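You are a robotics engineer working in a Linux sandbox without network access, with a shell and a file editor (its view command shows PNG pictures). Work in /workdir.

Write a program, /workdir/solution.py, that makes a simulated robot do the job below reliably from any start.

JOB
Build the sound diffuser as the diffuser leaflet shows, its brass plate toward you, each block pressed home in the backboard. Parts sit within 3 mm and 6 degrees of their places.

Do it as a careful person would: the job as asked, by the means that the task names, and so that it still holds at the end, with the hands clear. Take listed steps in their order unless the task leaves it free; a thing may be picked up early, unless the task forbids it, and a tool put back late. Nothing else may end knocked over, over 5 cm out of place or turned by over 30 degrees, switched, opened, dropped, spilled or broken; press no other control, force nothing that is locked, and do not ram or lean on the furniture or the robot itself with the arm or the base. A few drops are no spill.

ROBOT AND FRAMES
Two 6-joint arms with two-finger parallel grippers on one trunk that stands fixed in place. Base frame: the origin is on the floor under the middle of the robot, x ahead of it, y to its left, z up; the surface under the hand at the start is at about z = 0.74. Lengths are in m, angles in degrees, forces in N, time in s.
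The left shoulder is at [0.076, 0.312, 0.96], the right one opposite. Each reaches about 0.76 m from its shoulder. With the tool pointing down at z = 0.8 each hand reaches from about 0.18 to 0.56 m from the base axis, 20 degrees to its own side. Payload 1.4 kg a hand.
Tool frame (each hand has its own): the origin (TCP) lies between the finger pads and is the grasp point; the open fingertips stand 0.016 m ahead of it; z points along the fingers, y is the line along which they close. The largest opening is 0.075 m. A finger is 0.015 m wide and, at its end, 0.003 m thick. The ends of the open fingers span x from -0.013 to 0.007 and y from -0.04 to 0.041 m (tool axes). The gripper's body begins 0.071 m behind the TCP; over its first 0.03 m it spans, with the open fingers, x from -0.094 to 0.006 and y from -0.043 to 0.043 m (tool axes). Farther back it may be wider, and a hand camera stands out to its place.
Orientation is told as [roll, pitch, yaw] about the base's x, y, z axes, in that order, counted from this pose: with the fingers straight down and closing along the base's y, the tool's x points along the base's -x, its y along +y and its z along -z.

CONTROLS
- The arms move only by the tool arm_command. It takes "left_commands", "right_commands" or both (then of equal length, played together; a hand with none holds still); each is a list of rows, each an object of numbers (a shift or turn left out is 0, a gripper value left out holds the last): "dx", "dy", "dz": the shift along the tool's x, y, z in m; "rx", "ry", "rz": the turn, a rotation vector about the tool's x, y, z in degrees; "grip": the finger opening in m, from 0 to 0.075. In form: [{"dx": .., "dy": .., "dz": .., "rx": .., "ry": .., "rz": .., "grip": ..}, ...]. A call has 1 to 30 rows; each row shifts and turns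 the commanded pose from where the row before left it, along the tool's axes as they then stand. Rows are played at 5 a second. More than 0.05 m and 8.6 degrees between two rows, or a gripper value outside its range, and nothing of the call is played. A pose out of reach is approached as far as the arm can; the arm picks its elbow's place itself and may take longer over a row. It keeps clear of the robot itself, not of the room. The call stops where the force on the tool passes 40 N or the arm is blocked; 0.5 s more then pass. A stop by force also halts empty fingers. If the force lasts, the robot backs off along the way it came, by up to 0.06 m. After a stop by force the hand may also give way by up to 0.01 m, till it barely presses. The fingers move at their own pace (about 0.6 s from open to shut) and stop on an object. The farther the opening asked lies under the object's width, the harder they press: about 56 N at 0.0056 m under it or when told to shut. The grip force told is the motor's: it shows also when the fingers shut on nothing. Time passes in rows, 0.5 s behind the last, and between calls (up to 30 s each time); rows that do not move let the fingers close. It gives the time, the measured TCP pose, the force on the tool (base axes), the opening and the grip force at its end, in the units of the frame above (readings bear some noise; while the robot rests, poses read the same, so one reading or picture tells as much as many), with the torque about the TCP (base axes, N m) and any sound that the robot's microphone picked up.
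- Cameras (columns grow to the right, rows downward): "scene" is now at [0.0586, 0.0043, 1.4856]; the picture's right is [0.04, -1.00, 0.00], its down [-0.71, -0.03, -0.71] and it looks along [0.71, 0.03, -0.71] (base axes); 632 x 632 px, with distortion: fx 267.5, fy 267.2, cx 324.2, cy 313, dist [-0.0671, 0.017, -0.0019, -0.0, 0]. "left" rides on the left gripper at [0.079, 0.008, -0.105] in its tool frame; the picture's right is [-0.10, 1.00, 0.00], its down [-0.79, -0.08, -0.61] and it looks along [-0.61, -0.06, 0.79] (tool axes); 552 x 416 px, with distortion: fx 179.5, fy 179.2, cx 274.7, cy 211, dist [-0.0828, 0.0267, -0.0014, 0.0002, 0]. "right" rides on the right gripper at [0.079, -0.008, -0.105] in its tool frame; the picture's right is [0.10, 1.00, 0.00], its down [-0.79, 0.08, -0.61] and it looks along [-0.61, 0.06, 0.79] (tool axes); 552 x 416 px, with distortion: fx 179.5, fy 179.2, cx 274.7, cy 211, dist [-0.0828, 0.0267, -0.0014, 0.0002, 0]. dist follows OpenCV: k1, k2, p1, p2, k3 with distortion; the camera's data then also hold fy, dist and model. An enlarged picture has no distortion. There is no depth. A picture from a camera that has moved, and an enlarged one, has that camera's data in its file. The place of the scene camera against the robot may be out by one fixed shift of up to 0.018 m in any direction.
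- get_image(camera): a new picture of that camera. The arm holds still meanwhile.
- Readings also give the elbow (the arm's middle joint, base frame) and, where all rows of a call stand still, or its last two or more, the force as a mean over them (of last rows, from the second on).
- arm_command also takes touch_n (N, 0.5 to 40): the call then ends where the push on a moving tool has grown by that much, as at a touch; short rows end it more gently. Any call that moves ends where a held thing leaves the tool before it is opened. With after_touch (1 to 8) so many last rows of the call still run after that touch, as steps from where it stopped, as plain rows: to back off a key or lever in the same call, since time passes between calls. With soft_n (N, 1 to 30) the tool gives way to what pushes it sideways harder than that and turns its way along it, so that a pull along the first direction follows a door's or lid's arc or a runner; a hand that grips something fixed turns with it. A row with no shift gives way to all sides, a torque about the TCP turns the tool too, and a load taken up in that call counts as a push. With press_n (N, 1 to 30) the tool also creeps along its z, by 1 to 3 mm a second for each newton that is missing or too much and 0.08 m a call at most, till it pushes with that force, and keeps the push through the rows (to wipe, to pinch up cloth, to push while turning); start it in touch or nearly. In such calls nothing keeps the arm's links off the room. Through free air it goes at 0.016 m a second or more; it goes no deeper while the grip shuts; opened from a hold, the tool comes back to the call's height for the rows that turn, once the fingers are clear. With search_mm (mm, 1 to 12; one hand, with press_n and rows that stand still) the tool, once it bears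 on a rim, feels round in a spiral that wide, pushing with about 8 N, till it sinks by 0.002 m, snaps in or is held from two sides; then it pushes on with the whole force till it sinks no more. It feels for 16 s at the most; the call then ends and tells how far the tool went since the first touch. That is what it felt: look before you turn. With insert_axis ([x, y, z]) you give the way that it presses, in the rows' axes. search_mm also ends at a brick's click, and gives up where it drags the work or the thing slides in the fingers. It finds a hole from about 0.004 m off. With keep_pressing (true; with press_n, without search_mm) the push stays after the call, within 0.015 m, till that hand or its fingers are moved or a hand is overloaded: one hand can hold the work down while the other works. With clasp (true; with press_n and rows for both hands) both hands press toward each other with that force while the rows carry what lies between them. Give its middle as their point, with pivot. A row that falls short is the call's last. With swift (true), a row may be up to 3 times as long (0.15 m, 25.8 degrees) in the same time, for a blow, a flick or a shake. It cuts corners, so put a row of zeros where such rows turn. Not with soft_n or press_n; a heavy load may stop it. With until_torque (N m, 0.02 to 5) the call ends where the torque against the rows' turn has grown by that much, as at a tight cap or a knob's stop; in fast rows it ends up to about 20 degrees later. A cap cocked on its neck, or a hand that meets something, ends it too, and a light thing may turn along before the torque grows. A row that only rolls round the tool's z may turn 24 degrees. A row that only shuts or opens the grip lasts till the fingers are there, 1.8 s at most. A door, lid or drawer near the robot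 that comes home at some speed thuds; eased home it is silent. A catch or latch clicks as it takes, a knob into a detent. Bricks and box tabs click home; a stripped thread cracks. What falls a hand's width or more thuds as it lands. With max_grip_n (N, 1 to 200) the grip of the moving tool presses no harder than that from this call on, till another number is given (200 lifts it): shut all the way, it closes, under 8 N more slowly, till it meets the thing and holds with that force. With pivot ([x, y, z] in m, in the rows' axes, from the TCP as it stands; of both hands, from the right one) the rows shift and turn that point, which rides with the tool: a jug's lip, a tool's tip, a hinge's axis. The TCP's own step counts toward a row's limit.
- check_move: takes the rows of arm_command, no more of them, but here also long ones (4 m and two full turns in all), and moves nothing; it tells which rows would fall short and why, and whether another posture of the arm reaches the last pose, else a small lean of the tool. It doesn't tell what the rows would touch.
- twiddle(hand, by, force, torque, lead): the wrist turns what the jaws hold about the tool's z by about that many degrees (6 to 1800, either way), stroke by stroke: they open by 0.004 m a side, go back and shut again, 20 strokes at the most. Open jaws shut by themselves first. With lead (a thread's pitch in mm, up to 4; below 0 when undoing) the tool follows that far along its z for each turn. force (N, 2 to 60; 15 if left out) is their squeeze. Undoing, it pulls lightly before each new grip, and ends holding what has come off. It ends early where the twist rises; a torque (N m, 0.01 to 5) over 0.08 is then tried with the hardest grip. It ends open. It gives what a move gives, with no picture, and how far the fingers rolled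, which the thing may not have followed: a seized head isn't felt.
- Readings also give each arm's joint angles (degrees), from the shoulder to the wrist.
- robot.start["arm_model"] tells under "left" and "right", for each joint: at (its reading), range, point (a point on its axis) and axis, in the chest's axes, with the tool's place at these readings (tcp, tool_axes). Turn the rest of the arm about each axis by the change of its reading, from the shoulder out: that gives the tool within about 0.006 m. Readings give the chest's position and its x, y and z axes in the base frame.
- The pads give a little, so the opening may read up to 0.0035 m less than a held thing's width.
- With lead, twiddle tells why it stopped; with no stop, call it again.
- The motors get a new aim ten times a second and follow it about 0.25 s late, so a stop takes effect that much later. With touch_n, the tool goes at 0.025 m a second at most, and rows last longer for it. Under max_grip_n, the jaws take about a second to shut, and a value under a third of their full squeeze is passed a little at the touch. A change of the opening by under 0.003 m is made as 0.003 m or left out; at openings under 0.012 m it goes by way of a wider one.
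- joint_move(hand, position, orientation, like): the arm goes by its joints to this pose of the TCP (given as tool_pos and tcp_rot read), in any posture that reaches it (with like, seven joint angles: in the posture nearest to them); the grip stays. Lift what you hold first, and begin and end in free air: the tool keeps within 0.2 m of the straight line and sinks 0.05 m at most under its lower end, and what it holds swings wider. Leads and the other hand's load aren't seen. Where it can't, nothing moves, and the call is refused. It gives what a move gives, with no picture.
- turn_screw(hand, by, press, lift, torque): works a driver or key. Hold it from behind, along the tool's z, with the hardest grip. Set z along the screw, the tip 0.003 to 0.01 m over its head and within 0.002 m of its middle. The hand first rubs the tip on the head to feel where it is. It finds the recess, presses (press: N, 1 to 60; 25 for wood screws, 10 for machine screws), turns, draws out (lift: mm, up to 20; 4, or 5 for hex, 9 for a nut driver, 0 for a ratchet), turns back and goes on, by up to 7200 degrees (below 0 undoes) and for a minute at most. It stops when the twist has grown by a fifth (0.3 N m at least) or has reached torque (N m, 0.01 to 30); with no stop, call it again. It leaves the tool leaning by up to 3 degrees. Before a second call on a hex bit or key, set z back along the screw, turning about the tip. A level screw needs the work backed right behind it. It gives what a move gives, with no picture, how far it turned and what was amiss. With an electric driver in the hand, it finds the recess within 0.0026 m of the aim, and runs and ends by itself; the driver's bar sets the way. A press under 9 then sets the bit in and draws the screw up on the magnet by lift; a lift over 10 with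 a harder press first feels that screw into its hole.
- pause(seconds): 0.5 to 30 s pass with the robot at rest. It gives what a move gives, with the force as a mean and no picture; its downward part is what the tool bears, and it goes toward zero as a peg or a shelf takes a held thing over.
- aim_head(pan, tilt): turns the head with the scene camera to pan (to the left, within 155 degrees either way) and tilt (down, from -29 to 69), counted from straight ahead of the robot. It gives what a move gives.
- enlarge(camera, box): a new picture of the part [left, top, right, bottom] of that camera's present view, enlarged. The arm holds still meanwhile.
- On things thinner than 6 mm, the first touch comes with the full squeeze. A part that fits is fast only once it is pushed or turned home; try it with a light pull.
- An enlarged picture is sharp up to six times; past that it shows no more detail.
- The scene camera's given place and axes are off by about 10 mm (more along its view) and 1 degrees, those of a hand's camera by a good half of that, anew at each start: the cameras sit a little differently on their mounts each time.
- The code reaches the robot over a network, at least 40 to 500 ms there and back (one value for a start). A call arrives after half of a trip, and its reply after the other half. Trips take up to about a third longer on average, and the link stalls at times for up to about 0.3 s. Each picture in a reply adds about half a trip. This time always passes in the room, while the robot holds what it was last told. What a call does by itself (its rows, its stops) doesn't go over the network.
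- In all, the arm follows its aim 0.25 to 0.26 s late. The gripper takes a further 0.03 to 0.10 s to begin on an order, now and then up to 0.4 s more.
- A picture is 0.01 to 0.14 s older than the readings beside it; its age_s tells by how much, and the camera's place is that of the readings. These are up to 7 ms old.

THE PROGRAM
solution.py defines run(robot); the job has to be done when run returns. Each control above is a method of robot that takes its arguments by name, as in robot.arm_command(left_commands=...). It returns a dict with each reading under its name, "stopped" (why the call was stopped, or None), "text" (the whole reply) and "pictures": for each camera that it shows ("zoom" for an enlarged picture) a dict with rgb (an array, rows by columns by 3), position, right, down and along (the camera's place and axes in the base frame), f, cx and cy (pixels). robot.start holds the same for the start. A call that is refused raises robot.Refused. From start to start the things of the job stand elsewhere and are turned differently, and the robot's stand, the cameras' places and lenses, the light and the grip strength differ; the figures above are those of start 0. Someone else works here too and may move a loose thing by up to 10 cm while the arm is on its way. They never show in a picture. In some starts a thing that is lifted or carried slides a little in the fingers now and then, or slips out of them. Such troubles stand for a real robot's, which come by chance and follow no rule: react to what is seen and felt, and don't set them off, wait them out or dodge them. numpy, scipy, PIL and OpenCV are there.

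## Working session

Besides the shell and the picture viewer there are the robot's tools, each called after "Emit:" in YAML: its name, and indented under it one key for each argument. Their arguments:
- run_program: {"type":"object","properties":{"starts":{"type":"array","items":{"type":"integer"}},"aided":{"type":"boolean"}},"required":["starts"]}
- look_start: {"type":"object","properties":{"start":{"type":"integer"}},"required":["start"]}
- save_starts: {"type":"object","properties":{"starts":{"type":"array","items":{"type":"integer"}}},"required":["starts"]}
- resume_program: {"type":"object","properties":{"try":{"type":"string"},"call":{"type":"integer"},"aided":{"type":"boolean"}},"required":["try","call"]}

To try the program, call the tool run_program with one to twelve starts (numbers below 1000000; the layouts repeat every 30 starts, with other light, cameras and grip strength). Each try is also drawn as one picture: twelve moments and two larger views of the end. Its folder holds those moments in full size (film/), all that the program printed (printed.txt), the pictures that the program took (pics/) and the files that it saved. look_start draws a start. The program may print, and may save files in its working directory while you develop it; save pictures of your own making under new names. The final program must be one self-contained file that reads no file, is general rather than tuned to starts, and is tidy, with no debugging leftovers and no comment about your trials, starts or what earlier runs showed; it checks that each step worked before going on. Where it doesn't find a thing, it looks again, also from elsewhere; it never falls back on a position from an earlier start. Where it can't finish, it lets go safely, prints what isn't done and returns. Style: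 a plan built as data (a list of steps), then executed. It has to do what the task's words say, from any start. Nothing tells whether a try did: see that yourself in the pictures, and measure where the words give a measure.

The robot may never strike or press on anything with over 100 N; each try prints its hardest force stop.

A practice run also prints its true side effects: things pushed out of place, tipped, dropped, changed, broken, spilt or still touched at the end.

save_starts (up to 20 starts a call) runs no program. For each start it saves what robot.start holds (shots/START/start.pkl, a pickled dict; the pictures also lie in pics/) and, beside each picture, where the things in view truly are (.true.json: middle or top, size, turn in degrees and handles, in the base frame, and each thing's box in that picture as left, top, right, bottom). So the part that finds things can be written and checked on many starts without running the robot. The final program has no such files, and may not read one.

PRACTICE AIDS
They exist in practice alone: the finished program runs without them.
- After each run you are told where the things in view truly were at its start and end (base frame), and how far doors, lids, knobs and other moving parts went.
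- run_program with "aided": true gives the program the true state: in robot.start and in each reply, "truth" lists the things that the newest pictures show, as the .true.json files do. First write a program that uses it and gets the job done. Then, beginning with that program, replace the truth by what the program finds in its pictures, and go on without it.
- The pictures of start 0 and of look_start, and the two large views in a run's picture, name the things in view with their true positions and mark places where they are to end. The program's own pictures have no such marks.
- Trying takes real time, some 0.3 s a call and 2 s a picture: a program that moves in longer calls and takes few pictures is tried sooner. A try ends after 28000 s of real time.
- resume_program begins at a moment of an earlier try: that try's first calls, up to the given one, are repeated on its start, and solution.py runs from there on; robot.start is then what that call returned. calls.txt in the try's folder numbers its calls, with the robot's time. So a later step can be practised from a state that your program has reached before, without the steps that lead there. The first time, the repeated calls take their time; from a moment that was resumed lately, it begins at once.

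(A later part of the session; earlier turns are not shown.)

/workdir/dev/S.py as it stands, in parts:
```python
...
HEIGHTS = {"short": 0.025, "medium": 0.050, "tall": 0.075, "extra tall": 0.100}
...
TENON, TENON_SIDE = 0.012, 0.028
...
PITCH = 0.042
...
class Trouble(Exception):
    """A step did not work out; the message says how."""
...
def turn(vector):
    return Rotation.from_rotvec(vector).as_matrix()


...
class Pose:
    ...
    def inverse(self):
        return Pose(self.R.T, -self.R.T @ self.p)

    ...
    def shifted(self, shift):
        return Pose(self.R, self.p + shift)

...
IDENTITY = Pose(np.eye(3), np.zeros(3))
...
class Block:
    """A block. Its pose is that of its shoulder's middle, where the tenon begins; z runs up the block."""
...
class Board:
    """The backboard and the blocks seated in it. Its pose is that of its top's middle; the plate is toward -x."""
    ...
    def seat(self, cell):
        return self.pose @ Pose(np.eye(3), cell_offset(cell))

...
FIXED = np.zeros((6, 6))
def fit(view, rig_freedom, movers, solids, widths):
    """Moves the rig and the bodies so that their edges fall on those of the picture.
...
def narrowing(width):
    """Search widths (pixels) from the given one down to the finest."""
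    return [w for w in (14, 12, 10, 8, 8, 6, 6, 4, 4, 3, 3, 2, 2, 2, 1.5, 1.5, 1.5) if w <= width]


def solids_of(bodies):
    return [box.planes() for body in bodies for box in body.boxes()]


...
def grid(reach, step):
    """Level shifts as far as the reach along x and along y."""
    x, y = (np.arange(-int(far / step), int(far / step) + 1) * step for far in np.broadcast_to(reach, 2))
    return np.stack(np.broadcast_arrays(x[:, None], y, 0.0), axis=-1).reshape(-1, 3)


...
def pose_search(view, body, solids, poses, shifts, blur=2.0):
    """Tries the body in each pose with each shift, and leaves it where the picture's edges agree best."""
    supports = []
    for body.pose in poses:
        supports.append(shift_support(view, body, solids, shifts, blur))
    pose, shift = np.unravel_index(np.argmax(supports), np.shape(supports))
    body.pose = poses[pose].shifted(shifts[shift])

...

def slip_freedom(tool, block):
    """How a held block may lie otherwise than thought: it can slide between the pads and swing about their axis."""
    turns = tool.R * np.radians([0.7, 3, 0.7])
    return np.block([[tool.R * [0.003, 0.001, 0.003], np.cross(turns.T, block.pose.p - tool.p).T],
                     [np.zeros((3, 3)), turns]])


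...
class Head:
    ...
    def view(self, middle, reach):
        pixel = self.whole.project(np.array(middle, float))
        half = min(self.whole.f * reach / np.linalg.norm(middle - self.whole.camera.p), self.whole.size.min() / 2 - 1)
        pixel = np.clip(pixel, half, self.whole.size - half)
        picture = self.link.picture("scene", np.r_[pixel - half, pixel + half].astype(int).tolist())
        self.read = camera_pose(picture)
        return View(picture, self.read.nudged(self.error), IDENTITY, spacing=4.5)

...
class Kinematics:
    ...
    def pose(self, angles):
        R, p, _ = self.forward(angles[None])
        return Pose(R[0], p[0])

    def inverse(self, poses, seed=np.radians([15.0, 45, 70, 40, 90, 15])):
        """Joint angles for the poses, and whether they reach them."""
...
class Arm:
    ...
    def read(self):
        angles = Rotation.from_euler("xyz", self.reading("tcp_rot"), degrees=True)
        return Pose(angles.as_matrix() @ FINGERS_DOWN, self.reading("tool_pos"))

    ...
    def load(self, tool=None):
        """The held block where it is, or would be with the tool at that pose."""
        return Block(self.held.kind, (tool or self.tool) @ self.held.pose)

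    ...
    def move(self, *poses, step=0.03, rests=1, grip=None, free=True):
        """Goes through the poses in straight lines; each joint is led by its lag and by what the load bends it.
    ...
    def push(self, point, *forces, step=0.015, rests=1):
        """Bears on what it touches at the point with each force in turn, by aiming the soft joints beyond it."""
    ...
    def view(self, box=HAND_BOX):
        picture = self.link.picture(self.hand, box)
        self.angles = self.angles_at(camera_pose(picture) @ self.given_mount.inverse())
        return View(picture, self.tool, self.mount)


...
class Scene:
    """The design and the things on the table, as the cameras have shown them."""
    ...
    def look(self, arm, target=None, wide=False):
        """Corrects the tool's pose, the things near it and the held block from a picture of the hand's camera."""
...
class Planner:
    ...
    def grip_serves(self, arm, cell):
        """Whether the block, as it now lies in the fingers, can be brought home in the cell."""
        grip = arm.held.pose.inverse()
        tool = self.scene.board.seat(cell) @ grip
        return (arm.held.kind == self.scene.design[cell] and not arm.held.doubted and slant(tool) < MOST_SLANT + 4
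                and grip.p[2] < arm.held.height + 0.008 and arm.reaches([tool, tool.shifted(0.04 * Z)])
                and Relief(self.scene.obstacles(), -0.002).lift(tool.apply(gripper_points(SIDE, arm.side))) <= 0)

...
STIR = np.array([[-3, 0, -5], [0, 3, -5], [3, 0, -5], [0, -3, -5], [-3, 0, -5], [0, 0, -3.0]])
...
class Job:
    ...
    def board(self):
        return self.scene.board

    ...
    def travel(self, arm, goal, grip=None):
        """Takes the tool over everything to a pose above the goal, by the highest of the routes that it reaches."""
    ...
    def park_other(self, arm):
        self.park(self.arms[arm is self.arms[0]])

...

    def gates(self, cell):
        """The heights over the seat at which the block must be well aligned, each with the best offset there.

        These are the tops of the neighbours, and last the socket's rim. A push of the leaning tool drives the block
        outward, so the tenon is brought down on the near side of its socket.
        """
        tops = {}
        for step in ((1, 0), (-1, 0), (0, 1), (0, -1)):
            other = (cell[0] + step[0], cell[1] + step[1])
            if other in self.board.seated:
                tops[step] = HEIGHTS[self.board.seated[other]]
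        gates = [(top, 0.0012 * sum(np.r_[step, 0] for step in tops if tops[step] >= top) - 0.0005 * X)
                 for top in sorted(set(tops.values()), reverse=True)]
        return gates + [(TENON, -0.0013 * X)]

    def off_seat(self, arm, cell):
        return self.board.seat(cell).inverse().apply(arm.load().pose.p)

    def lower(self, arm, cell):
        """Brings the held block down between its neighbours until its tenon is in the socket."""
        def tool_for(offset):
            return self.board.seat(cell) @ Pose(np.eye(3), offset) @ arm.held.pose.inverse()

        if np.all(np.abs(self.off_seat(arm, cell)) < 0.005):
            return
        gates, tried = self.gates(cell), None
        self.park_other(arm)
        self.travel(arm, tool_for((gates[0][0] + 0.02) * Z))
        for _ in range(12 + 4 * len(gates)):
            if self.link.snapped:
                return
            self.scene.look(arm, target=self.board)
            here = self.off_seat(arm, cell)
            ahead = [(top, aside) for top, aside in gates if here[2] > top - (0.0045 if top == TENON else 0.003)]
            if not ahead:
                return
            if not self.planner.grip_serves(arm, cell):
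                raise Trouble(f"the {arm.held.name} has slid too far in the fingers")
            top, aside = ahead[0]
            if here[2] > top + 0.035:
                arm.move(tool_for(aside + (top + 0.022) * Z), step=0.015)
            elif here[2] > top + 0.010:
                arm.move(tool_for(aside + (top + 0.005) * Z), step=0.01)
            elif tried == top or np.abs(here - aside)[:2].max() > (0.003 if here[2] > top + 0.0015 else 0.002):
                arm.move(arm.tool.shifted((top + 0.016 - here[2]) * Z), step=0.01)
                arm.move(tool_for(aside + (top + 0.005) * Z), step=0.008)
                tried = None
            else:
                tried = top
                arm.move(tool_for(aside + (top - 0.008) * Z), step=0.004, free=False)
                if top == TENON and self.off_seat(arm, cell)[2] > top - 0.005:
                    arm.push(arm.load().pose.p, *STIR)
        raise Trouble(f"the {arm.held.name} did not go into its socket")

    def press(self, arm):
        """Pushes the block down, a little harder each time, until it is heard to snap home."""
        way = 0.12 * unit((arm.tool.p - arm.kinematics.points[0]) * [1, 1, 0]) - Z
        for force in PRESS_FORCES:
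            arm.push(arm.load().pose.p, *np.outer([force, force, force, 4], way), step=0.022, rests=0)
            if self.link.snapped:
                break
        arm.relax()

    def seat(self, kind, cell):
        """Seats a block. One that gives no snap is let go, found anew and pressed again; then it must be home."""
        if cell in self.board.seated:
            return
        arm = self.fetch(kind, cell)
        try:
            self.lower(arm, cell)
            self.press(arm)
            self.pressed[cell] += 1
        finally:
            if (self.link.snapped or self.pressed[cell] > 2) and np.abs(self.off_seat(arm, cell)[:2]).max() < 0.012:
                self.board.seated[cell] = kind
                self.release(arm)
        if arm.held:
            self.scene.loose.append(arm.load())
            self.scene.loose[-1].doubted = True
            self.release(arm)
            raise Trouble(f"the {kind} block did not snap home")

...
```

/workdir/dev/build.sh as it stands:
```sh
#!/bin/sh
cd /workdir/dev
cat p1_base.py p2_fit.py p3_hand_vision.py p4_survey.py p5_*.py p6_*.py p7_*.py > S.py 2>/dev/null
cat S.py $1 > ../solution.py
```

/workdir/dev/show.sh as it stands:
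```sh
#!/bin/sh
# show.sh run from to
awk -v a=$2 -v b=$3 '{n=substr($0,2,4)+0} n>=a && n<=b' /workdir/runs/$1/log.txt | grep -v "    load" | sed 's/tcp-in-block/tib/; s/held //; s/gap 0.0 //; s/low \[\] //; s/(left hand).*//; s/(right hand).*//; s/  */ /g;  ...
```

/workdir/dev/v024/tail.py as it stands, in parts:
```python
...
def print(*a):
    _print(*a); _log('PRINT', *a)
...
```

```bash
cd /workdir/dev; python3 - <<'E'
import re
def sub(path, old, new):
    s=open(path).read(); assert s.count(old)==1,(path,old[:50],s.count(old)); open(path,'w').write(s.replace(old,new))
s=open('p3_hand_vision.py').read()
i=s.index('def slip_freedom')
s=s[:i]+'''def slip_freedom(tool, block, slide, swing):
    """How a held block may lie otherwise than thought: it can slide between the pads and swing about their axis."""
    turns = tool.R * np.radians([0.7, swing, 0.7])
    return np.block([[tool.R * [slide, 0.001, slide], np.cross(turns.T, block.pose.p - tool.p).T],
                     [np.zeros((3, 3)), turns]])


def locate_held(view, held, solids):
    """Where the picture shows the block in the hand (in the tool's axes), and how well its edges agree there.

    Edges behind the block can feign a swing, so the more a pose differs from the known one, the better it must fit.
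    """
    tool, results = view.rig, []
    unmoved, slid, swung = (Block(held.kind, tool @ held.pose) for _ in range(3))
    swings = [tool @ Pose(turn(np.radians(swing) * Y), np.zeros(3)) @ held.pose for swing in range(-28, 29, 4)]
    pose_search(view, swung, solids, swings, grid(0.0141, 0.002) @ tool.R.T[[0, 2, 1]], blur=2.5)
    for block, slide, swing, width, bonus in ((unmoved, 0.001, 0.4, 3, 0.16), (slid, 0.003, 0.4, 10, 0.12),
                                              (swung, 0.003, 3, 4, 0)):
        (_, support), = fit(view, FIXED, [(block, slip_freedom(tool, block, slide, swing))],
                            lambda: solids + solids_of([block]), narrowing(width))
        results.append((support + bonus, support, block))
    _, support, block = max(results, key=lambda result: result[0])
    return tool.inverse() @ block.pose, support
'''
open('p3_hand_vision.py','w').write(s)

s=open('p7_c_job.py').read()
i=s.index('    def gates(self'); j=s.index('    def off_seat')
s=s[:i]+'''    def gates(self, cell):
        """The heights over the seat at which the block must be well aligned, each with the best offset there.

        These are the tops of the neighbours, and last the socket's rim. A push of the leaning tool drives the block
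        outward, so the tenon is brought down on the near side of its socket.
        """
        tops = {(row - cell[0], column - cell[1], 0): HEIGHTS[kind] for (row, column), kind in self.board.seated.items()
                if max(abs(row - cell[0]), abs(column - cell[1])) == 1}
        gates = []
        for top in sorted(set(tops.values()), reverse=True):
            steps = np.array([step for step in tops if tops[step] >= top])
            beside = steps[np.abs(steps).sum(axis=1) == 1]
            away = np.where(beside.any(axis=0), beside.sum(axis=0), 0.5 * np.sign(steps.sum(axis=0)))
            gates.append((top, 0.0012 * away - 0.0005 * X))
        return gates + [(TENON, -0.0013 * X)]

'''+s[j:]
i=s.index('    def lower(self'); j=s.index('    def press(self')
s=s[:i]+'''    def lower(self, arm, cell):
        """Brings the held block down between its neighbours until its tenon is in the socket.

        Where it is held up or off its line, it is lifted a little and brought down anew.
        """
        def tool_for(offset):
            return self.board.seat(cell) @ Pose(np.eye(3), offset) @ arm.held.pose.inverse()

        def passed(top):
            return top - (0.0045 if top == TENON else 0.003)

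        if np.all(np.abs(self.off_seat(arm, cell)) < 0.005):
            return
        gates, expected = self.gates(cell), np.inf
        self.park_other(arm)
        self.travel(arm, tool_for((gates[0][0] + 0.02) * Z))
        for _ in range(12 + 4 * len(gates)):
            if self.link.snapped:
                return
            self.scene.look(arm, target=self.board)
            here = self.off_seat(arm, cell)
            ahead = [(top, aside) for top, aside in gates if here[2] > passed(top)]
            if not ahead:
                return
            if not self.planner.grip_serves(arm, cell):
                raise Trouble(f"the {arm.held.name} has slid too far in the fingers")
            top, aside = ahead[0]
            over, miss = here[2] - top, np.abs(here - aside)[:2].max()
            if here[2] > expected or over < 0.010 and miss > (0.003 if over > 0.0015 else 0.002):
                level = here[2] if over > 0.010 else top
                arm.move(arm.tool.shifted((level + 0.016 - here[2]) * Z), step=0.01)
                arm.move(tool_for(aside + (level + 0.005) * Z), step=0.008)
                expected = np.inf
            elif over > 0.010:
                level, step = (top + 0.022, 0.015) if over > 0.035 else (top + 0.005, 0.01)
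                arm.move(tool_for(aside + level * Z), step=step)
                expected = level + 0.007
            else:
                arm.move(tool_for(aside + (top - 0.008) * Z), step=0.004, free=False)
                if top == TENON and self.off_seat(arm, cell)[2] > top - 0.005:
                    arm.push(arm.load().pose.p, *STIR)
                expected = passed(top)
        raise Trouble(f"the {arm.held.name} did not go into its socket")

'''+s[j:]
open('p7_c_job.py','w').write(s)
sub('p7_c_job.py','''            if (self.link.snapped or self.pressed[cell] > 2) and np.abs(self.off_seat(arm, cell)[:2]).max() < 0.012:
''','''            home = self.link.snapped or self.pressed[cell] > 2
            if home and arm.held and np.abs(self.off_seat(arm, cell)[:2]).max() < PITCH / 2:
''')
E
./build.sh tail.py; cat > t14.py <<'E'
from S import *
class J(Job):
    def __init__(s): pass
d={}
for r,row in enumerate(['TSXMT','MX-SX','STMTS']):
    for c,k in enumerate(row):
        if k!='-': d[(r,c)]={'S':'short','M':'medium','T':'tall','X':'extra tall'}[k]
j=J(); j.scene=Scene.__new__(Scene); j.scene.board=Board(IDENTITY,d)
for kind in HEIGHTS:
    for cell in sorted(d):
        if d[cell]==kind:
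            print(kind,cell,[(int(t*1e3),(a[:2]*1e3).round(1).tolist()) for t,a in j.gates(cell)]); j.board.seated[cell]=kind
E
python3 t14.py
```

```text
short (0, 1) [(12, [-1.3, -0.0])]
short (1, 3) [(12, [-1.3, -0.0])]
short (2, 0) [(12, [-1.3, -0.0])]
short (2, 4) [(25, [-1.1, -0.6]), (12, [-1.3, -0.0])]
medium (0, 3) [(25, [0.7, 0.0]), (12, [-1.3, -0.0])]
medium (1, 0) [(25, [0.7, 0.6]), (12, [-1.3, -0.0])]
medium (2, 2) [(25, [-1.1, 0.6]), (12, [-1.3, -0.0])]
tall (0, 0) [(50, [0.7, 0.0]), (25, [0.7, 1.2]), (12, [-1.3, -0.0])]
tall (0, 4) [(50, [-0.5, -1.2]), (25, [0.1, -1.2]), (12, [-1.3, -0.0])]
tall (2, 1) [(50, [-1.1, 1.2]), (25, [-1.1, 0.0]), (12, [-1.3, -0.0])]
tall (2, 3) [(50, [-0.5, -1.2]), (25, [-1.7, 0.0]), (12, [-1.3, -0.0])]
extra tall (0, 2) [(50, [-0.5, 1.2]), (25, [0.1, 0.0]), (12, [-1.3, -0.0])]
extra tall (1, 1) [(100, [-1.1, 0.6]), (75, [0.7, 0.0]), (50, [0.7, -1.2]), (25, [-0.5, -1.2]), (12, [-1.3, -0.0])]
extra tall (1, 4) [(75, [-1.7, -0.6]), (50, [-1.7, -0.6]), (25, [-0.5, -1.2]), (12, [-1.3, -0.0])]
```

```bash
cd /workdir/dev; sed -i 's/if home and arm.held and np.abs/if home and np.abs/' p7_c_job.py; ./build.sh tail.py; python3 -c "import ast;ast.parse(open('/workdir/solution.py').read())"; sed -n 1,5p /dev/null
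```

```text
(no output)
```

Emit:
run_program:
  starts: [27,28,29,30,31,32,33,34,35,36]

```text
start 27: the program ran to its end; ended at 507 s after 354 calls; force stops 0; side effects: none; picture: runs/030_start27/film.png
truly, at the start (base frame, m): short block middle [0.45, 0.22, 0.768], turned -93.0 degrees; tall block middle [0.61, -0.29, 0.793], turned -93.0 degrees; medium block middle [0.53, -0.215, 0.781], turned -91.0 degrees; tall block middle [0.51, 0.295, 0.793], turned -90.0 degrees; short block middle [0.45, -0.215, 0.768], turned -89.0 degrees; medium block middle [0.45, 0.145, 0.781], turned -83.0 degrees; extra tall block middle [0.53, 0.22, 0.806], turned -86.0 degrees; short block middle [0.53, 0.145, 0.768], turned -88.0 degrees; extra tall block middle [0.51, -0.365, 0.806], turned -83.0 degrees; tall block middle [0.45, -0.29, 0.793], turned -94.0 degrees; short block middle [0.61, 0.145, 0.768], turned -95.0 degrees; extra tall block middle [0.61, 0.22, 0.806], turned -88.0 degrees; medium block middle [0.61, -0.215, 0.781], turned -96.0 degrees; tall block middle [0.53, -0.29, 0.793], turned -97.0 degrees; reel deck zero button middle [0.258, 0.625, 0.894], slid to -0.0 (shut 0.0, open 0.002); reel deck stop button middle [0.216, 0.625, 0.894], slid to -0.0 (shut 0.0, open 0.002)
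truly, at the end (base frame, m): short block middle [0.476, 0.049, 0.779], turned -90.0 degrees; tall block middle [0.476, -0.077, 0.804], turned -91.0 degrees; medium block middle [0.476, -0.035, 0.791], turned -90.0 degrees; tall block middle [0.56, 0.048, 0.804], turned -90.0 degrees; short block middle [0.475, -0.119, 0.779], turned -90.0 degrees; medium block middle [0.518, 0.049, 0.791], turned -90.0 degrees; extra tall block middle [0.518, 0.007, 0.816], turned -89.0 degrees; short block middle [0.518, -0.077, 0.779], turned -90.0 degrees; extra tall block middle [0.517, -0.119, 0.816], turned -90.0 degrees; tall block middle [0.559, -0.12, 0.804], turned -91.0 degrees; extra tall block middle [0.56, -0.036, 0.816], turned -90.0 degrees; medium block middle [0.56, -0.078, 0.791], turned -90.0 degrees; tall block middle [0.476, 0.007, 0.804], turned -91.0 degrees; reel deck zero button middle [0.258, 0.625, 0.894], slid to -0.0 (shut 0.0, open 0.002); reel deck stop button middle [0.216, 0.625, 0.894], slid to -0.0 (shut 0.0, open 0.002); reel deck play button middle [0.174, 0.625, 0.894], slid to -0.0 (shut 0.0, open 0.002)
truly, parts that move: reel deck zero button slides from 0 (shut) to 2 (open) mm: -0 at the start, -0 to -0 on the way, -0 at the end; reel deck stop button slides from 0 (shut) to 2 (open) mm: -0 at the start, -0 to -0 on the way, -0 at the end; reel deck play button slides from 0 (shut) to 2 (open) mm: -0 at the start, -0 to -0 on the way, -0 at the end
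The diffuser is built.

start 28: the program ran to its end; ended at 732 s after 452 calls; force stops 0; side effects: none; picture: runs/030_start28/film.png
truly, at the start (base frame, m): short block middle [0.45, 0.22, 0.768], turned -93.0 degrees; tall block middle [0.61, -0.29, 0.793], turned -93.0 degrees; medium block middle [0.53, -0.215, 0.781], turned -91.0 degrees; tall block middle [0.51, 0.295, 0.793], turned -90.0 degrees; short block middle [0.45, -0.215, 0.768], turned -89.0 degrees; medium block middle [0.45, 0.145, 0.781], turned -83.0 degrees; extra tall block middle [0.53, 0.22, 0.806], turned -86.0 degrees; short block middle [0.53, 0.145, 0.768], turned -88.0 degrees; extra tall block middle [0.51, -0.365, 0.806], turned -83.0 degrees; tall block middle [0.45, -0.29, 0.793], turned -94.0 degrees; short block middle [0.61, 0.145, 0.768], turned -95.0 degrees; extra tall block middle [0.61, 0.22, 0.806], turned -88.0 degrees; medium block middle [0.61, -0.215, 0.781], turned -96.0 degrees; tall block middle [0.53, -0.29, 0.793], turned -97.0 degrees; reel deck zero button middle [0.258, 0.625, 0.894], slid to -0.0 (shut 0.0, open 0.002); reel deck stop button middle [0.216, 0.625, 0.894], slid to -0.0 (shut 0.0, open 0.002)
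truly, at the end (base frame, m): short block middle [0.56, 0.007, 0.779], turned -90.0 degrees; tall block middle [0.476, -0.076, 0.804], turned -91.0 degrees; medium block middle [0.476, -0.034, 0.791], turned 90.0 degrees; tall block middle [0.561, 0.049, 0.804], turned -91.0 degrees; short block middle [0.476, -0.118, 0.779], turned -90.0 degrees; medium block middle [0.519, 0.049, 0.791], turned -90.0 degrees; extra tall block middle [0.518, 0.007, 0.816], turned -90.0 degrees; short block middle [0.477, 0.05, 0.779], turned -90.0 degrees; extra tall block middle [0.518, -0.119, 0.816], turned -90.0 degrees; tall block middle [0.476, 0.008, 0.804], turned -90.0 degrees; short block middle [0.518, -0.077, 0.779], turned -90.0 degrees; extra tall block middle [0.56, -0.035, 0.816], turned -90.0 degrees; medium block middle [0.56, -0.077, 0.791], turned -90.0 degrees; tall block middle [0.56, -0.119, 0.804], turned -91.0 degrees; reel deck zero button middle [0.258, 0.625, 0.894], slid to -0.0 (shut 0.0, open 0.002); reel deck stop button middle [0.216, 0.625, 0.894], slid to -0.0 (shut 0.0, open 0.002)
truly, parts that move: reel deck zero button slides from 0 (shut) to 2 (open) mm: -0 at the start, -0 to -0 on the way, -0 at the end; reel deck stop button slides from 0 (shut) to 2 (open) mm: -0 at the start, -0 to -0 on the way, -0 at the end
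Seat the short block of row 3, column 1: the left hand ended far from where it was sent
Seat the short block of row 3, column 1: the left hand ended far from where it was sent
Seat the medium block of row 3, column 3: the medium block has slipped out of the right hand
Seat the medium block of row 3, column 3: the medium block has slipped out of the right hand
The diffuser is built.

start 29: the program ran to its end; ended at 624 s after 353 calls; force stops 0; side effects: none; picture: runs/030_start29/film.png
truly, at the start (base frame, m): short block middle [0.45, 0.22, 0.768], turned -93.0 degrees; tall block middle [0.61, -0.29, 0.793], turned -93.0 degrees; medium block middle [0.53, -0.215, 0.781], turned -91.0 degrees; tall block middle [0.51, 0.295, 0.793], turned -90.0 degrees; short block middle [0.45, -0.215, 0.768], turned -89.0 degrees; medium block middle [0.45, 0.145, 0.781], turned -83.0 degrees; extra tall block middle [0.53, 0.22, 0.806], turned -86.0 degrees; short block middle [0.53, 0.145, 0.768], turned -88.0 degrees; extra tall block middle [0.51, -0.365, 0.806], turned -83.0 degrees; tall block middle [0.45, -0.29, 0.793], turned -94.0 degrees; short block middle [0.61, 0.145, 0.768], turned -95.0 degrees; extra tall block middle [0.61, 0.22, 0.806], turned -88.0 degrees; medium block middle [0.61, -0.215, 0.781], turned -96.0 degrees; tall block middle [0.53, -0.29, 0.793], turned -97.0 degrees; reel deck zero button middle [0.258, 0.625, 0.894], slid to -0.0 (shut 0.0, open 0.002); reel deck stop button middle [0.216, 0.625, 0.894], slid to -0.0 (shut 0.0, open 0.002)
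truly, at the end (base frame, m): short block middle [0.517, -0.077, 0.779], turned -90.0 degrees; tall block middle [0.559, -0.119, 0.804], turned -90.0 degrees; medium block middle [0.475, -0.035, 0.791], turned -90.0 degrees; tall block middle [0.559, 0.049, 0.804], turned -90.0 degrees; short block middle [0.475, -0.119, 0.779], turned -90.0 degrees; medium block middle [0.517, 0.049, 0.791], turned -90.0 degrees; extra tall block middle [0.559, -0.035, 0.816], turned -89.0 degrees; short block middle [0.475, 0.049, 0.779], turned -90.0 degrees; extra tall block middle [0.517, -0.119, 0.816], turned -90.0 degrees; tall block middle [0.475, 0.007, 0.804], turned -90.0 degrees; extra tall block middle [0.517, 0.007, 0.816], turned -89.0 degrees; medium block middle [0.559, -0.077, 0.791], turned -90.0 degrees; tall block middle [0.475, -0.077, 0.804], turned -91.0 degrees; reel deck zero button middle [0.258, 0.625, 0.894], slid to -0.0 (shut 0.0, open 0.002); reel deck stop button middle [0.216, 0.625, 0.894], slid to -0.0 (shut 0.0, open 0.002); reel deck play button middle [0.174, 0.625, 0.894], slid to -0.0 (shut 0.0, open 0.002)
truly, parts that move: reel deck zero button slides from 0 (shut) to 2 (open) mm: -0 at the start, -0 to -0 on the way, -0 at the end; reel deck stop button slides from 0 (shut) to 2 (open) mm: -0 at the start, -0 to -0 on the way, -0 at the end; reel deck play button slides from 0 (shut) to 2 (open) mm: -0 at the start, -0 to -0 on the way, -0 at the end
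The diffuser is built.

start 30: the program ran to its end; ended at 481 s after 341 calls; force stops 0; side effects: none; picture: runs/030_start30/film.png
truly, at the start (base frame, m): short block middle [0.45, 0.22, 0.768], turned -93.0 degrees; tall block middle [0.61, -0.29, 0.793], turned -93.0 degrees; medium block middle [0.53, -0.215, 0.781], turned -91.0 degrees; tall block middle [0.51, 0.295, 0.793], turned -90.0 degrees; short block middle [0.45, -0.215, 0.768], turned -89.0 degrees; medium block middle [0.45, 0.145, 0.781], turned -83.0 degrees; extra tall block middle [0.53, 0.22, 0.806], turned -86.0 degrees; short block middle [0.53, 0.145, 0.768], turned -88.0 degrees; extra tall block middle [0.51, -0.365, 0.806], turned -83.0 degrees; tall block middle [0.45, -0.29, 0.793], turned -94.0 degrees; short block middle [0.61, 0.145, 0.768], turned -95.0 degrees; extra tall block middle [0.61, 0.22, 0.806], turned -88.0 degrees; medium block middle [0.61, -0.215, 0.781], turned -96.0 degrees; tall block middle [0.53, -0.29, 0.793], turned -97.0 degrees; diffuser backboard middle [0.52, -0.035, 0.761], turned -90.0 degrees; diffuser tray middle [0.56, -0.035, 0.751], turned -90.0 degrees
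truly, at the end (base frame, m): short block middle [0.519, -0.076, 0.779], turned -89.0 degrees; tall block middle [0.477, -0.077, 0.804], turned -90.0 degrees; medium block middle [0.477, -0.035, 0.791], turned -90.0 degrees; tall block middle [0.561, 0.05, 0.804], turned -90.0 degrees; short block middle [0.478, -0.119, 0.779], turned -90.0 degrees; medium block middle [0.519, 0.05, 0.791], turned -90.0 degrees; extra tall block middle [0.519, 0.008, 0.816], turned -89.0 degrees; short block middle [0.477, 0.049, 0.779], turned -89.0 degrees; extra tall block middle [0.52, -0.118, 0.816], turned -89.0 degrees; tall block middle [0.477, 0.007, 0.804], turned -90.0 degrees; short block middle [0.561, 0.008, 0.779], turned -89.0 degrees; extra tall block middle [0.561, -0.034, 0.816], turned -89.0 degrees; medium block middle [0.561, -0.076, 0.791], turned -89.0 degrees; tall block middle [0.562, -0.118, 0.804], turned -90.0 degrees
The diffuser is built.

start 31: the program ran to its end; ended at 543 s after 363 calls; force stops 0; side effects: none; picture: runs/030_start31/film.png
truly, at the start (base frame, m): short block middle [0.45, 0.22, 0.768], turned -93.0 degrees; tall block middle [0.61, -0.29, 0.793], turned -93.0 degrees; medium block middle [0.53, -0.215, 0.781], turned -91.0 degrees; tall block middle [0.51, 0.295, 0.793], turned -90.0 degrees; short block middle [0.45, -0.215, 0.768], turned -89.0 degrees; medium block middle [0.45, 0.145, 0.781], turned -83.0 degrees; extra tall block middle [0.53, 0.22, 0.806], turned -86.0 degrees; short block middle [0.53, 0.145, 0.768], turned -88.0 degrees; extra tall block middle [0.51, -0.365, 0.806], turned -83.0 degrees; tall block middle [0.45, -0.29, 0.793], turned -94.0 degrees; short block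 middle [0.61, 0.145, 0.768], turned -95.0 degrees; extra tall block middle [0.61, 0.22, 0.806], turned -88.0 degrees; medium block middle [0.61, -0.215, 0.781], turned -96.0 degrees; tall block middle [0.53, -0.29, 0.793], turned -97.0 degrees; reel deck zero button middle [0.258, 0.625, 0.894], slid to -0.0 (shut 0.0, open 0.002); reel deck stop button middle [0.216, 0.625, 0.894], slid to -0.0 (shut 0.0, open 0.002)
truly, at the end (base frame, m): short block middle [0.477, 0.049, 0.779], turned -90.0 degrees; tall block middle [0.477, -0.077, 0.804], turned -90.0 degrees; medium block middle [0.477, -0.035, 0.791], turned -90.0 degrees; tall block middle [0.561, 0.05, 0.804], turned -90.0 degrees; short block middle [0.477, -0.119, 0.779], turned -90.0 degrees; medium block middle [0.519, 0.049, 0.791], turned -89.0 degrees; extra tall block middle [0.519, 0.007, 0.816], turned -89.0 degrees; short block middle [0.519, -0.077, 0.779], turned -89.0 degrees; extra tall block middle [0.519, -0.119, 0.816], turned -90.0 degrees; tall block middle [0.561, -0.118, 0.804], turned -90.0 degrees; extra tall block middle [0.561, -0.034, 0.816], turned -89.0 degrees; medium block middle [0.561, -0.076, 0.791], turned -90.0 degrees; tall block middle [0.477, 0.007, 0.804], turned -90.0 degrees; reel deck zero button middle [0.258, 0.625, 0.894], slid to -0.0 (shut 0.0, open 0.002); reel deck stop button middle [0.216, 0.625, 0.894], slid to -0.0 (shut 0.0, open 0.002); reel deck play button middle [0.174, 0.625, 0.894], slid to -0.0 (shut 0.0, open 0.002)
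truly, parts that move: reel deck zero button slides from 0 (shut) to 2 (open) mm: -0 at the start, -0 to -0 on the way, -0 at the end; reel deck stop button slides from 0 (shut) to 2 (open) mm: -0 at the start, -0 to -0 on the way, -0 at the end; reel deck play button slides from 0 (shut) to 2 (open) mm: -0 at the start, -0 to -0 on the way, -0 at the end
The diffuser is built.

start 32: the program ran to its end; ended at 513 s after 354 calls; force stops 0; side effects: none; picture: runs/030_start32/film.png
truly, at the start (base frame, m): short block middle [0.45, 0.22, 0.768], turned -93.0 degrees; tall block middle [0.61, -0.29, 0.793], turned -93.0 degrees; medium block middle [0.53, -0.215, 0.781], turned -91.0 degrees; tall block middle [0.51, 0.295, 0.793], turned -90.0 degrees; short block middle [0.45, -0.215, 0.768], turned -89.0 degrees; medium block middle [0.45, 0.145, 0.781], turned -83.0 degrees; extra tall block middle [0.53, 0.22, 0.806], turned -86.0 degrees; short block middle [0.53, 0.145, 0.768], turned -88.0 degrees; extra tall block middle [0.51, -0.365, 0.806], turned -83.0 degrees; tall block middle [0.45, -0.29, 0.793], turned -94.0 degrees; short block middle [0.61, 0.145, 0.768], turned -95.0 degrees; extra tall block middle [0.61, 0.22, 0.806], turned -88.0 degrees; medium block middle [0.61, -0.215, 0.781], turned -96.0 degrees; tall block middle [0.53, -0.29, 0.793], turned -97.0 degrees; diffuser backboard middle [0.52, -0.035, 0.761], turned -90.0 degrees; diffuser tray middle [0.56, -0.035, 0.751], turned -90.0 degrees
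truly, at the end (base frame, m): short block middle [0.52, -0.077, 0.779], turned -89.0 degrees; tall block middle [0.478, -0.077, 0.804], turned -90.0 degrees; medium block middle [0.478, -0.035, 0.791], turned -90.0 degrees; tall block middle [0.562, 0.049, 0.804], turned -89.0 degrees; short block middle [0.478, -0.119, 0.779], turned -90.0 degrees; medium block middle [0.52, 0.049, 0.791], turned -90.0 degrees; extra tall block middle [0.562, -0.035, 0.816], turned -89.0 degrees; short block middle [0.478, 0.049, 0.779], turned -90.0 degrees; extra tall block middle [0.52, -0.119, 0.816], turned -90.0 degrees; tall block middle [0.562, -0.119, 0.804], turned -90.0 degrees; short block middle [0.562, 0.007, 0.779], turned -90.0 degrees; extra tall block middle [0.52, 0.007, 0.816], turned -89.0 degrees; medium block middle [0.562, -0.077, 0.791], turned -90.0 degrees; tall block middle [0.478, 0.007, 0.804], turned -90.0 degrees; reel deck zero button middle [0.258, 0.625, 0.894], slid to -0.0 (shut 0.0, open 0.002); reel deck stop button middle [0.216, 0.625, 0.894], slid to -0.0 (shut 0.0, open 0.002)
truly, parts that move: reel deck play button slides from 0 (shut) to 2 (open) mm: -0 at the start, -0 to -0 on the way, -0 at the end; reel deck wind button slides from 0 (shut) to 2 (open) mm: -0 at the start, -0 to -0 on the way, -0 at the end; reel deck zero button slides from 0 (shut) to 2 (open) mm: -0 at the start, -0 to -0 on the way, -0 at the end; reel deck stop button slides from 0 (shut) to 2 (open) mm: -0 at the start, -0 to -0 on the way, -0 at the end
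The diffuser is built.

start 33: the program ran to its end; ended at 526 s after 361 calls; force stops 0; side effects: none; picture: runs/030_start33/film.png
truly, at the start (base frame, m): short block middle [0.45, 0.22, 0.768], turned -93.0 degrees; tall block middle [0.61, -0.29, 0.793], turned -93.0 degrees; medium block middle [0.53, -0.215, 0.781], turned -91.0 degrees; tall block middle [0.51, 0.295, 0.793], turned -90.0 degrees; short block middle [0.45, -0.215, 0.768], turned -89.0 degrees; medium block middle [0.45, 0.145, 0.781], turned -83.0 degrees; extra tall block middle [0.53, 0.22, 0.806], turned -86.0 degrees; short block middle [0.53, 0.145, 0.768], turned -88.0 degrees; extra tall block middle [0.51, -0.365, 0.806], turned -83.0 degrees; tall block middle [0.45, -0.29, 0.793], turned -94.0 degrees; short block middle [0.61, 0.145, 0.768], turned -95.0 degrees; extra tall block middle [0.61, 0.22, 0.806], turned -88.0 degrees; medium block middle [0.61, -0.215, 0.781], turned -96.0 degrees; tall block middle [0.53, -0.29, 0.793], turned -97.0 degrees; reel deck zero button middle [0.258, 0.625, 0.894], slid to -0.0 (shut 0.0, open 0.002); reel deck stop button middle [0.216, 0.625, 0.894], slid to -0.0 (shut 0.0, open 0.002)
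truly, at the end (base frame, m): short block middle [0.519, -0.077, 0.779], turned -90.0 degrees; tall block middle [0.56, -0.119, 0.804], turned -90.0 degrees; medium block middle [0.477, -0.035, 0.791], turned -91.0 degrees; tall block middle [0.561, 0.049, 0.804], turned -90.0 degrees; short block middle [0.476, -0.119, 0.779], turned -90.0 degrees; medium block middle [0.519, 0.049, 0.791], turned -90.0 degrees; extra tall block middle [0.561, -0.035, 0.816], turned -89.0 degrees; short block middle [0.477, 0.049, 0.779], turned -90.0 degrees; extra tall block middle [0.518, -0.119, 0.816], turned -90.0 degrees; tall block middle [0.477, 0.007, 0.804], turned -90.0 degrees; extra tall block middle [0.519, 0.007, 0.816], turned -90.0 degrees; medium block middle [0.561, -0.077, 0.791], turned -90.0 degrees; tall block middle [0.477, -0.077, 0.804], turned -90.0 degrees; reel deck zero button middle [0.258, 0.625, 0.894], slid to -0.0 (shut 0.0, open 0.002); reel deck stop button middle [0.216, 0.625, 0.894], slid to -0.0 (shut 0.0, open 0.002); reel deck play button middle [0.174, 0.625, 0.894], slid to -0.0 (shut 0.0, open 0.002)
truly, parts that move: reel deck zero button slides from 0 (shut) to 2 (open) mm: -0 at the start, -0 to -0 on the way, -0 at the end; reel deck stop button slides from 0 (shut) to 2 (open) mm: -0 at the start, -0 to -0 on the way, -0 at the end; reel deck play button slides from 0 (shut) to 2 (open) mm: -0 at the start, -0 to -0 on the way, -0 at the end
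The diffuser is built.

start 34: the program ran to its end; ended at 709 s after 435 calls; force stops 0; side effects: none; picture: runs/030_start34/film.png
truly, at the start (base frame, m): short block middle [0.45, 0.22, 0.768], turned -93.0 degrees; tall block middle [0.61, -0.29, 0.793], turned -93.0 degrees; medium block middle [0.53, -0.215, 0.781], turned -91.0 degrees; tall block middle [0.51, 0.295, 0.793], turned -90.0 degrees; short block middle [0.45, -0.215, 0.768], turned -89.0 degrees; medium block middle [0.45, 0.145, 0.781], turned -83.0 degrees; extra tall block middle [0.53, 0.22, 0.806], turned -86.0 degrees; short block middle [0.53, 0.145, 0.768], turned -88.0 degrees; extra tall block middle [0.51, -0.365, 0.806], turned -83.0 degrees; tall block middle [0.45, -0.29, 0.793], turned -94.0 degrees; short block middle [0.61, 0.145, 0.768], turned -95.0 degrees; extra tall block middle [0.61, 0.22, 0.806], turned -88.0 degrees; medium block middle [0.61, -0.215, 0.781], turned -96.0 degrees; tall block middle [0.53, -0.29, 0.793], turned -97.0 degrees; reel deck zero button middle [0.258, 0.625, 0.894], slid to -0.0 (shut 0.0, open 0.002); reel deck stop button middle [0.216, 0.625, 0.894], slid to -0.0 (shut 0.0, open 0.002)
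truly, at the end (base frame, m): short block middle [0.561, 0.007, 0.779], turned -90.0 degrees; tall block middle [0.56, -0.119, 0.804], turned -90.0 degrees; medium block middle [0.477, -0.035, 0.791], turned 180.0 degrees; tall block middle [0.561, 0.049, 0.804], turned -90.0 degrees; short block middle [0.476, -0.119, 0.779], turned -90.0 degrees; medium block middle [0.519, 0.049, 0.791], turned -90.0 degrees; extra tall block middle [0.561, -0.035, 0.816], turned -90.0 degrees; short block middle [0.477, 0.049, 0.779], turned -90.0 degrees; extra tall block middle [0.518, -0.119, 0.816], turned -90.0 degrees; tall block middle [0.477, 0.007, 0.804], turned -90.0 degrees; short block middle [0.519, -0.077, 0.779], turned -89.0 degrees; extra tall block middle [0.519, 0.007, 0.816], turned -90.0 degrees; medium block middle [0.561, -0.077, 0.791], turned 180.0 degrees; tall block middle [0.477, -0.077, 0.804], turned -90.0 degrees; reel deck zero button middle [0.258, 0.625, 0.894], slid to -0.0 (shut 0.0, open 0.002); reel deck stop button middle [0.216, 0.625, 0.894], slid to -0.0 (shut 0.0, open 0.002)
truly, parts that move: reel deck zero button slides from 0 (shut) to 2 (open) mm: -0 at the start, -0 to -0 on the way, -0 at the end; reel deck stop button slides from 0 (shut) to 2 (open) mm: -0 at the start, -0 to -0 on the way, -0 at the end
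Seat the short block of row 3, column 1: the left hand ended far from where it was sent
Seat the medium block of row 1, column 4: the medium block has slipped out of the right hand
The diffuser is built.

start 35: the program ran to its end; ended at 676 s after 393 calls; force stops 0; side effects: none; picture: runs/030_start35/film.png
truly, at the start (base frame, m): short block middle [0.45, 0.22, 0.768], turned -93.0 degrees; tall block middle [0.61, -0.29, 0.793], turned -93.0 degrees; medium block middle [0.53, -0.215, 0.781], turned -91.0 degrees; tall block middle [0.51, 0.295, 0.793], turned -90.0 degrees; short block middle [0.45, -0.215, 0.768], turned -89.0 degrees; medium block middle [0.45, 0.145, 0.781], turned -83.0 degrees; extra tall block middle [0.53, 0.22, 0.806], turned -86.0 degrees; short block middle [0.53, 0.145, 0.768], turned -88.0 degrees; extra tall block middle [0.51, -0.365, 0.806], turned -83.0 degrees; tall block middle [0.45, -0.29, 0.793], turned -94.0 degrees; short block middle [0.61, 0.145, 0.768], turned -95.0 degrees; extra tall block middle [0.61, 0.22, 0.806], turned -88.0 degrees; medium block middle [0.61, -0.215, 0.781], turned -96.0 degrees; tall block middle [0.53, -0.29, 0.793], turned -97.0 degrees; diffuser backboard middle [0.52, -0.035, 0.761], turned -90.0 degrees; diffuser tray middle [0.56, -0.035, 0.751], turned -90.0 degrees
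truly, at the end (base frame, m): short block middle [0.56, 0.008, 0.779], turned -89.0 degrees; tall block middle [0.477, -0.077, 0.804], turned -90.0 degrees; medium block middle [0.476, -0.035, 0.791], turned -90.0 degrees; tall block middle [0.56, 0.05, 0.804], turned -89.0 degrees; short block middle [0.477, -0.119, 0.779], turned -90.0 degrees; medium block middle [0.518, 0.05, 0.791], turned -90.0 degrees; extra tall block middle [0.518, 0.008, 0.816], turned -89.0 degrees; short block middle [0.476, 0.049, 0.779], turned -90.0 degrees; extra tall block middle [0.519, -0.118, 0.816], turned -90.0 degrees; tall block middle [0.561, -0.118, 0.804], turned -90.0 degrees; short block middle [0.519, -0.076, 0.779], turned -89.0 degrees; extra tall block middle [0.56, -0.034, 0.816], turned -90.0 degrees; medium block middle [0.561, -0.076, 0.791], turned -90.0 degrees; tall block middle [0.476, 0.007, 0.804], turned -90.0 degrees; reel deck zero button middle [0.258, 0.625, 0.894], slid to -0.0 (shut 0.0, open 0.002)
truly, parts that move: reel deck zero button slides from 0 (shut) to 2 (open) mm: -0 at the start, -0 to -0 on the way, -0 at the end
Seat the short block of row 3, column 1: the left hand ended far from where it was sent
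The diffuser is built.

start 36: the program ran to its end; ended at 715 s after 408 calls; force stops 0; side effects: none; picture: runs/030_start36/film.png
truly, at the start (base frame, m): short block middle [0.45, 0.22, 0.768], turned -93.0 degrees; tall block middle [0.61, -0.29, 0.793], turned -93.0 degrees; medium block middle [0.53, -0.215, 0.781], turned -91.0 degrees; tall block middle [0.51, 0.295, 0.793], turned -90.0 degrees; short block middle [0.45, -0.215, 0.768], turned -89.0 degrees; medium block middle [0.45, 0.145, 0.781], turned -83.0 degrees; extra tall block middle [0.53, 0.22, 0.806], turned -86.0 degrees; short block middle [0.53, 0.145, 0.768], turned -88.0 degrees; extra tall block middle [0.51, -0.365, 0.806], turned -83.0 degrees; tall block middle [0.45, -0.29, 0.793], turned -94.0 degrees; short block middle [0.61, 0.145, 0.768], turned -95.0 degrees; extra tall block middle [0.61, 0.22, 0.806], turned -88.0 degrees; medium block middle [0.61, -0.215, 0.781], turned -96.0 degrees; tall block middle [0.53, -0.29, 0.793], turned -97.0 degrees; reel deck zero button middle [0.258, 0.625, 0.894], slid to -0.0 (shut 0.0, open 0.002); reel deck stop button middle [0.216, 0.625, 0.894], slid to -0.0 (shut 0.0, open 0.002)
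truly, at the end (base frame, m): short block middle [0.475, 0.05, 0.779], turned -90.0 degrees; tall block middle [0.476, -0.076, 0.804], turned -90.0 degrees; medium block middle [0.476, -0.034, 0.791], turned -90.0 degrees; tall block middle [0.559, 0.051, 0.804], turned -90.0 degrees; short block middle [0.477, -0.118, 0.779], turned -90.0 degrees; medium block middle [0.517, 0.05, 0.791], turned -89.0 degrees; extra tall block middle [0.517, 0.008, 0.816], turned -89.0 degrees; extra tall block middle [0.519, -0.118, 0.816], turned -90.0 degrees; tall block middle [0.561, -0.117, 0.804], turned -90.0 degrees; short block middle [0.518, -0.076, 0.779], turned -89.0 degrees; extra tall block middle [0.56, -0.033, 0.816], turned -89.0 degrees; medium block middle [0.56, -0.075, 0.791], turned -89.0 degrees; tall block middle [0.475, 0.008, 0.804], turned 1.0 degrees; reel deck zero button middle [0.258, 0.625, 0.894], slid to -0.0 (shut 0.0, open 0.002); reel deck stop button middle [0.216, 0.625, 0.894], slid to -0.0 (shut 0.0, open 0.002); reel deck play button middle [0.174, 0.625, 0.894], slid to -0.0 (shut 0.0, open 0.002)
truly, parts that move: reel deck zero button slides from 0 (shut) to 2 (open) mm: -0 at the start, -0 to -0 on the way, -0 at the end; reel deck stop button slides from 0 (shut) to 2 (open) mm: -0 at the start, -0 to -0 on the way, -0 at the end; reel deck play button slides from 0 (shut) to 2 (open) mm: -0 at the start, -0 to -0 on the way, -0 at the end
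Seat the short block of row 3, column 1: the left hand ended far from where it was sent
Seat the short block of row 3, column 1: the left hand ended far from where it was sent
Seat the tall block of row 3, column 2: the tall block has slipped out of the right hand
The diffuser is built.
```

```bash
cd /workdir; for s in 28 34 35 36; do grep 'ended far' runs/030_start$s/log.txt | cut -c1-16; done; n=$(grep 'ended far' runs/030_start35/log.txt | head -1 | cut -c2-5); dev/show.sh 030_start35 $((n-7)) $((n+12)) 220
```

```text
[  52   84.1] PR
[  53   88.3] PR
[  57   95.3] PR
[  54   98.4] PR
[  53   92.7] PR
[  54   97.1] PR
[47 85.9] move left 1 to [494. -65.3 814. ] miss [-0.9 -0.5 -1. ] F [0.8 -1.1 1.2] gap 0.0391 off [-2.2 -0.5 16. ] rot [-0.1 0.1 0. ] tib [-5.1 -0.1 25. ]
[48 85.9] look left 0.4s sup 0.82 n 407 err [-9.3 13.6 0. ] [0.2 0.2 -0.3] off [-3.3 -1.9 16.5] rot [-0. 0.1 -0.1] tib [-4.9 0. 24.8]
[49 88.8] move left 1 to [494.1 -65.2 800.8] miss [0.3 -0.6 1. ] F [1.1 -0.5 0.4] gap 0.0391 off [-0.8 -0.6 5.1] rot [0.1 -0.3 0.1] tib [-4.9 0. 24.8]
[50 88.8] look left 0.4s sup 0.81 n 386 err [-9.1 14. 0.2] [0.2 0.2 -0.1] off [-0.2 0.3 3.2] rot [-0.1 -0.3 0.1] tib [-5. -0. 24.9]
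[50 88.8] press
[51 93.3] !! arm_command ['heard: snap'] 
[51 93.3] push 4 [0.4 -0.3 -4. ] F [-0.8 0.4 3.8] T [3.2 0.3 1.7] off [-2.5 -1.1 -1.1] rot [-0.4 -0.1 0.1] tib [-5. -0. 24.9]
[52 94.7] push 1 [0. 0. 0.] F [-0.7 0.9 0.6] T [0.9 0.3 0.1] off [-1.7 -1.7 1.8] rot [-0.4 -0.4 0.1] tib [-5. -0. 24.9]
[53 95.9] grip 0.052 0.052 0.1 F [0.1 1. -0.4]
[53 95.9] choose ('short', (2, 0)) 0.2s left ('s', 513, 157, 762, 1) yaw 1 slant 20 z [0.34, 0.01, -0.94] tib [-5. 0. 23.] open 0.052 cost 3.3 near None
[53 95.9] pick
[54 98.4] PRINT Seat the short block of row 3, column 1: the left hand ended far from where it was sent
[54 98.4] regroup
[55 102.6] move left 6 to [300. 400. 1000.] miss [-0.5 -0.6 -6.7] F [-1.2 -0.9 -1.6] gap 0.052 
[56 102.6] survey 0.4s board [500.8 -23.3 772. ] -0.6 [('t', 429, -278, 762, -5), ('e', 515, 232, 762, 4), ('t', 508, -279, 762, 81), ('e', 595, 230, 762, 91), ('m', 433, 157, 762, 6), ('e', 488, -354, 762, 5), ('m', 510
[56 102.6] search_by_hand
[56 102.6] choose ('short', (2, 0)) 0.2s left ('s', 513, 157, 762, 1) yaw 1 slant 35 z [0.57, 0.01, -0.82] tib [-5. 0. 23.] open 0.052 cost 4.6 near None
[56 102.6] pick
[57 107.0] move left 4 to [508.4 156.8 897. ] miss [-2. 1.8 -7.1] F [-1.9 1.1 -0.8] gap 0.052 
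[58 107.0] look left 0.3s sup 0.94 n 379 err [-8. 15.1 1.1] [-0.1 -0. 0.2] 
[59 109.8] move left 1 to [507.8 156.5 812.7] miss [-3.8 5.3 -7.7] F [-0.7 -0.4 0.8] gap 0.052 
[60 109.8] look left 0.3s sup 0.90 n 321 err [-7.4 12.6 1.3] [-0.1 -0.2 0.1] 
[61 112.2] move left 1 to [507.8 156.5 786. ] miss [-2.5 3.3 -3.6] F [-0.1 -0.8 1.2] gap 0.052 
[62 114.1] move left 1 to [507.8 156.5 785. ] miss [-1.4 0. -1.5] F [-2.1 1. -0.1] gap 0.052 
[63 115.8] grip 0.0 0.0392 50.5 F [-1.3 0.3 0.3]
[63 115.8] lower
[64 117.4] move left 1 to [506.9 156. 834.5] miss [4.1 -1.9 5.8] F [1.1 0.5 -2.1] gap 0.0392 off [14.8 93.4 46.8] rot [-0.5 -1.3 1.1] tib [-5.9 0. 21.7]
[65 119.8] move left 3 to [453.7 61.2 825.7] miss [-0.9 -1.4 -3.8] F [-1.1 1.5 -0.5] gap 0.0392 off [-1. -1.4 28.2] rot [0. 0.3 -0.3] tib [-5.9 0. 21.7]
[66 119.8] look left 0.3s sup 0.86 n 362 err [-6.9 16.2 0.3] [-0. 0.3 0.2] off [0.1 0.6 29.2] rot [-0.7 0.5 0.1] tib [-5.9 0.1 20.7]
```

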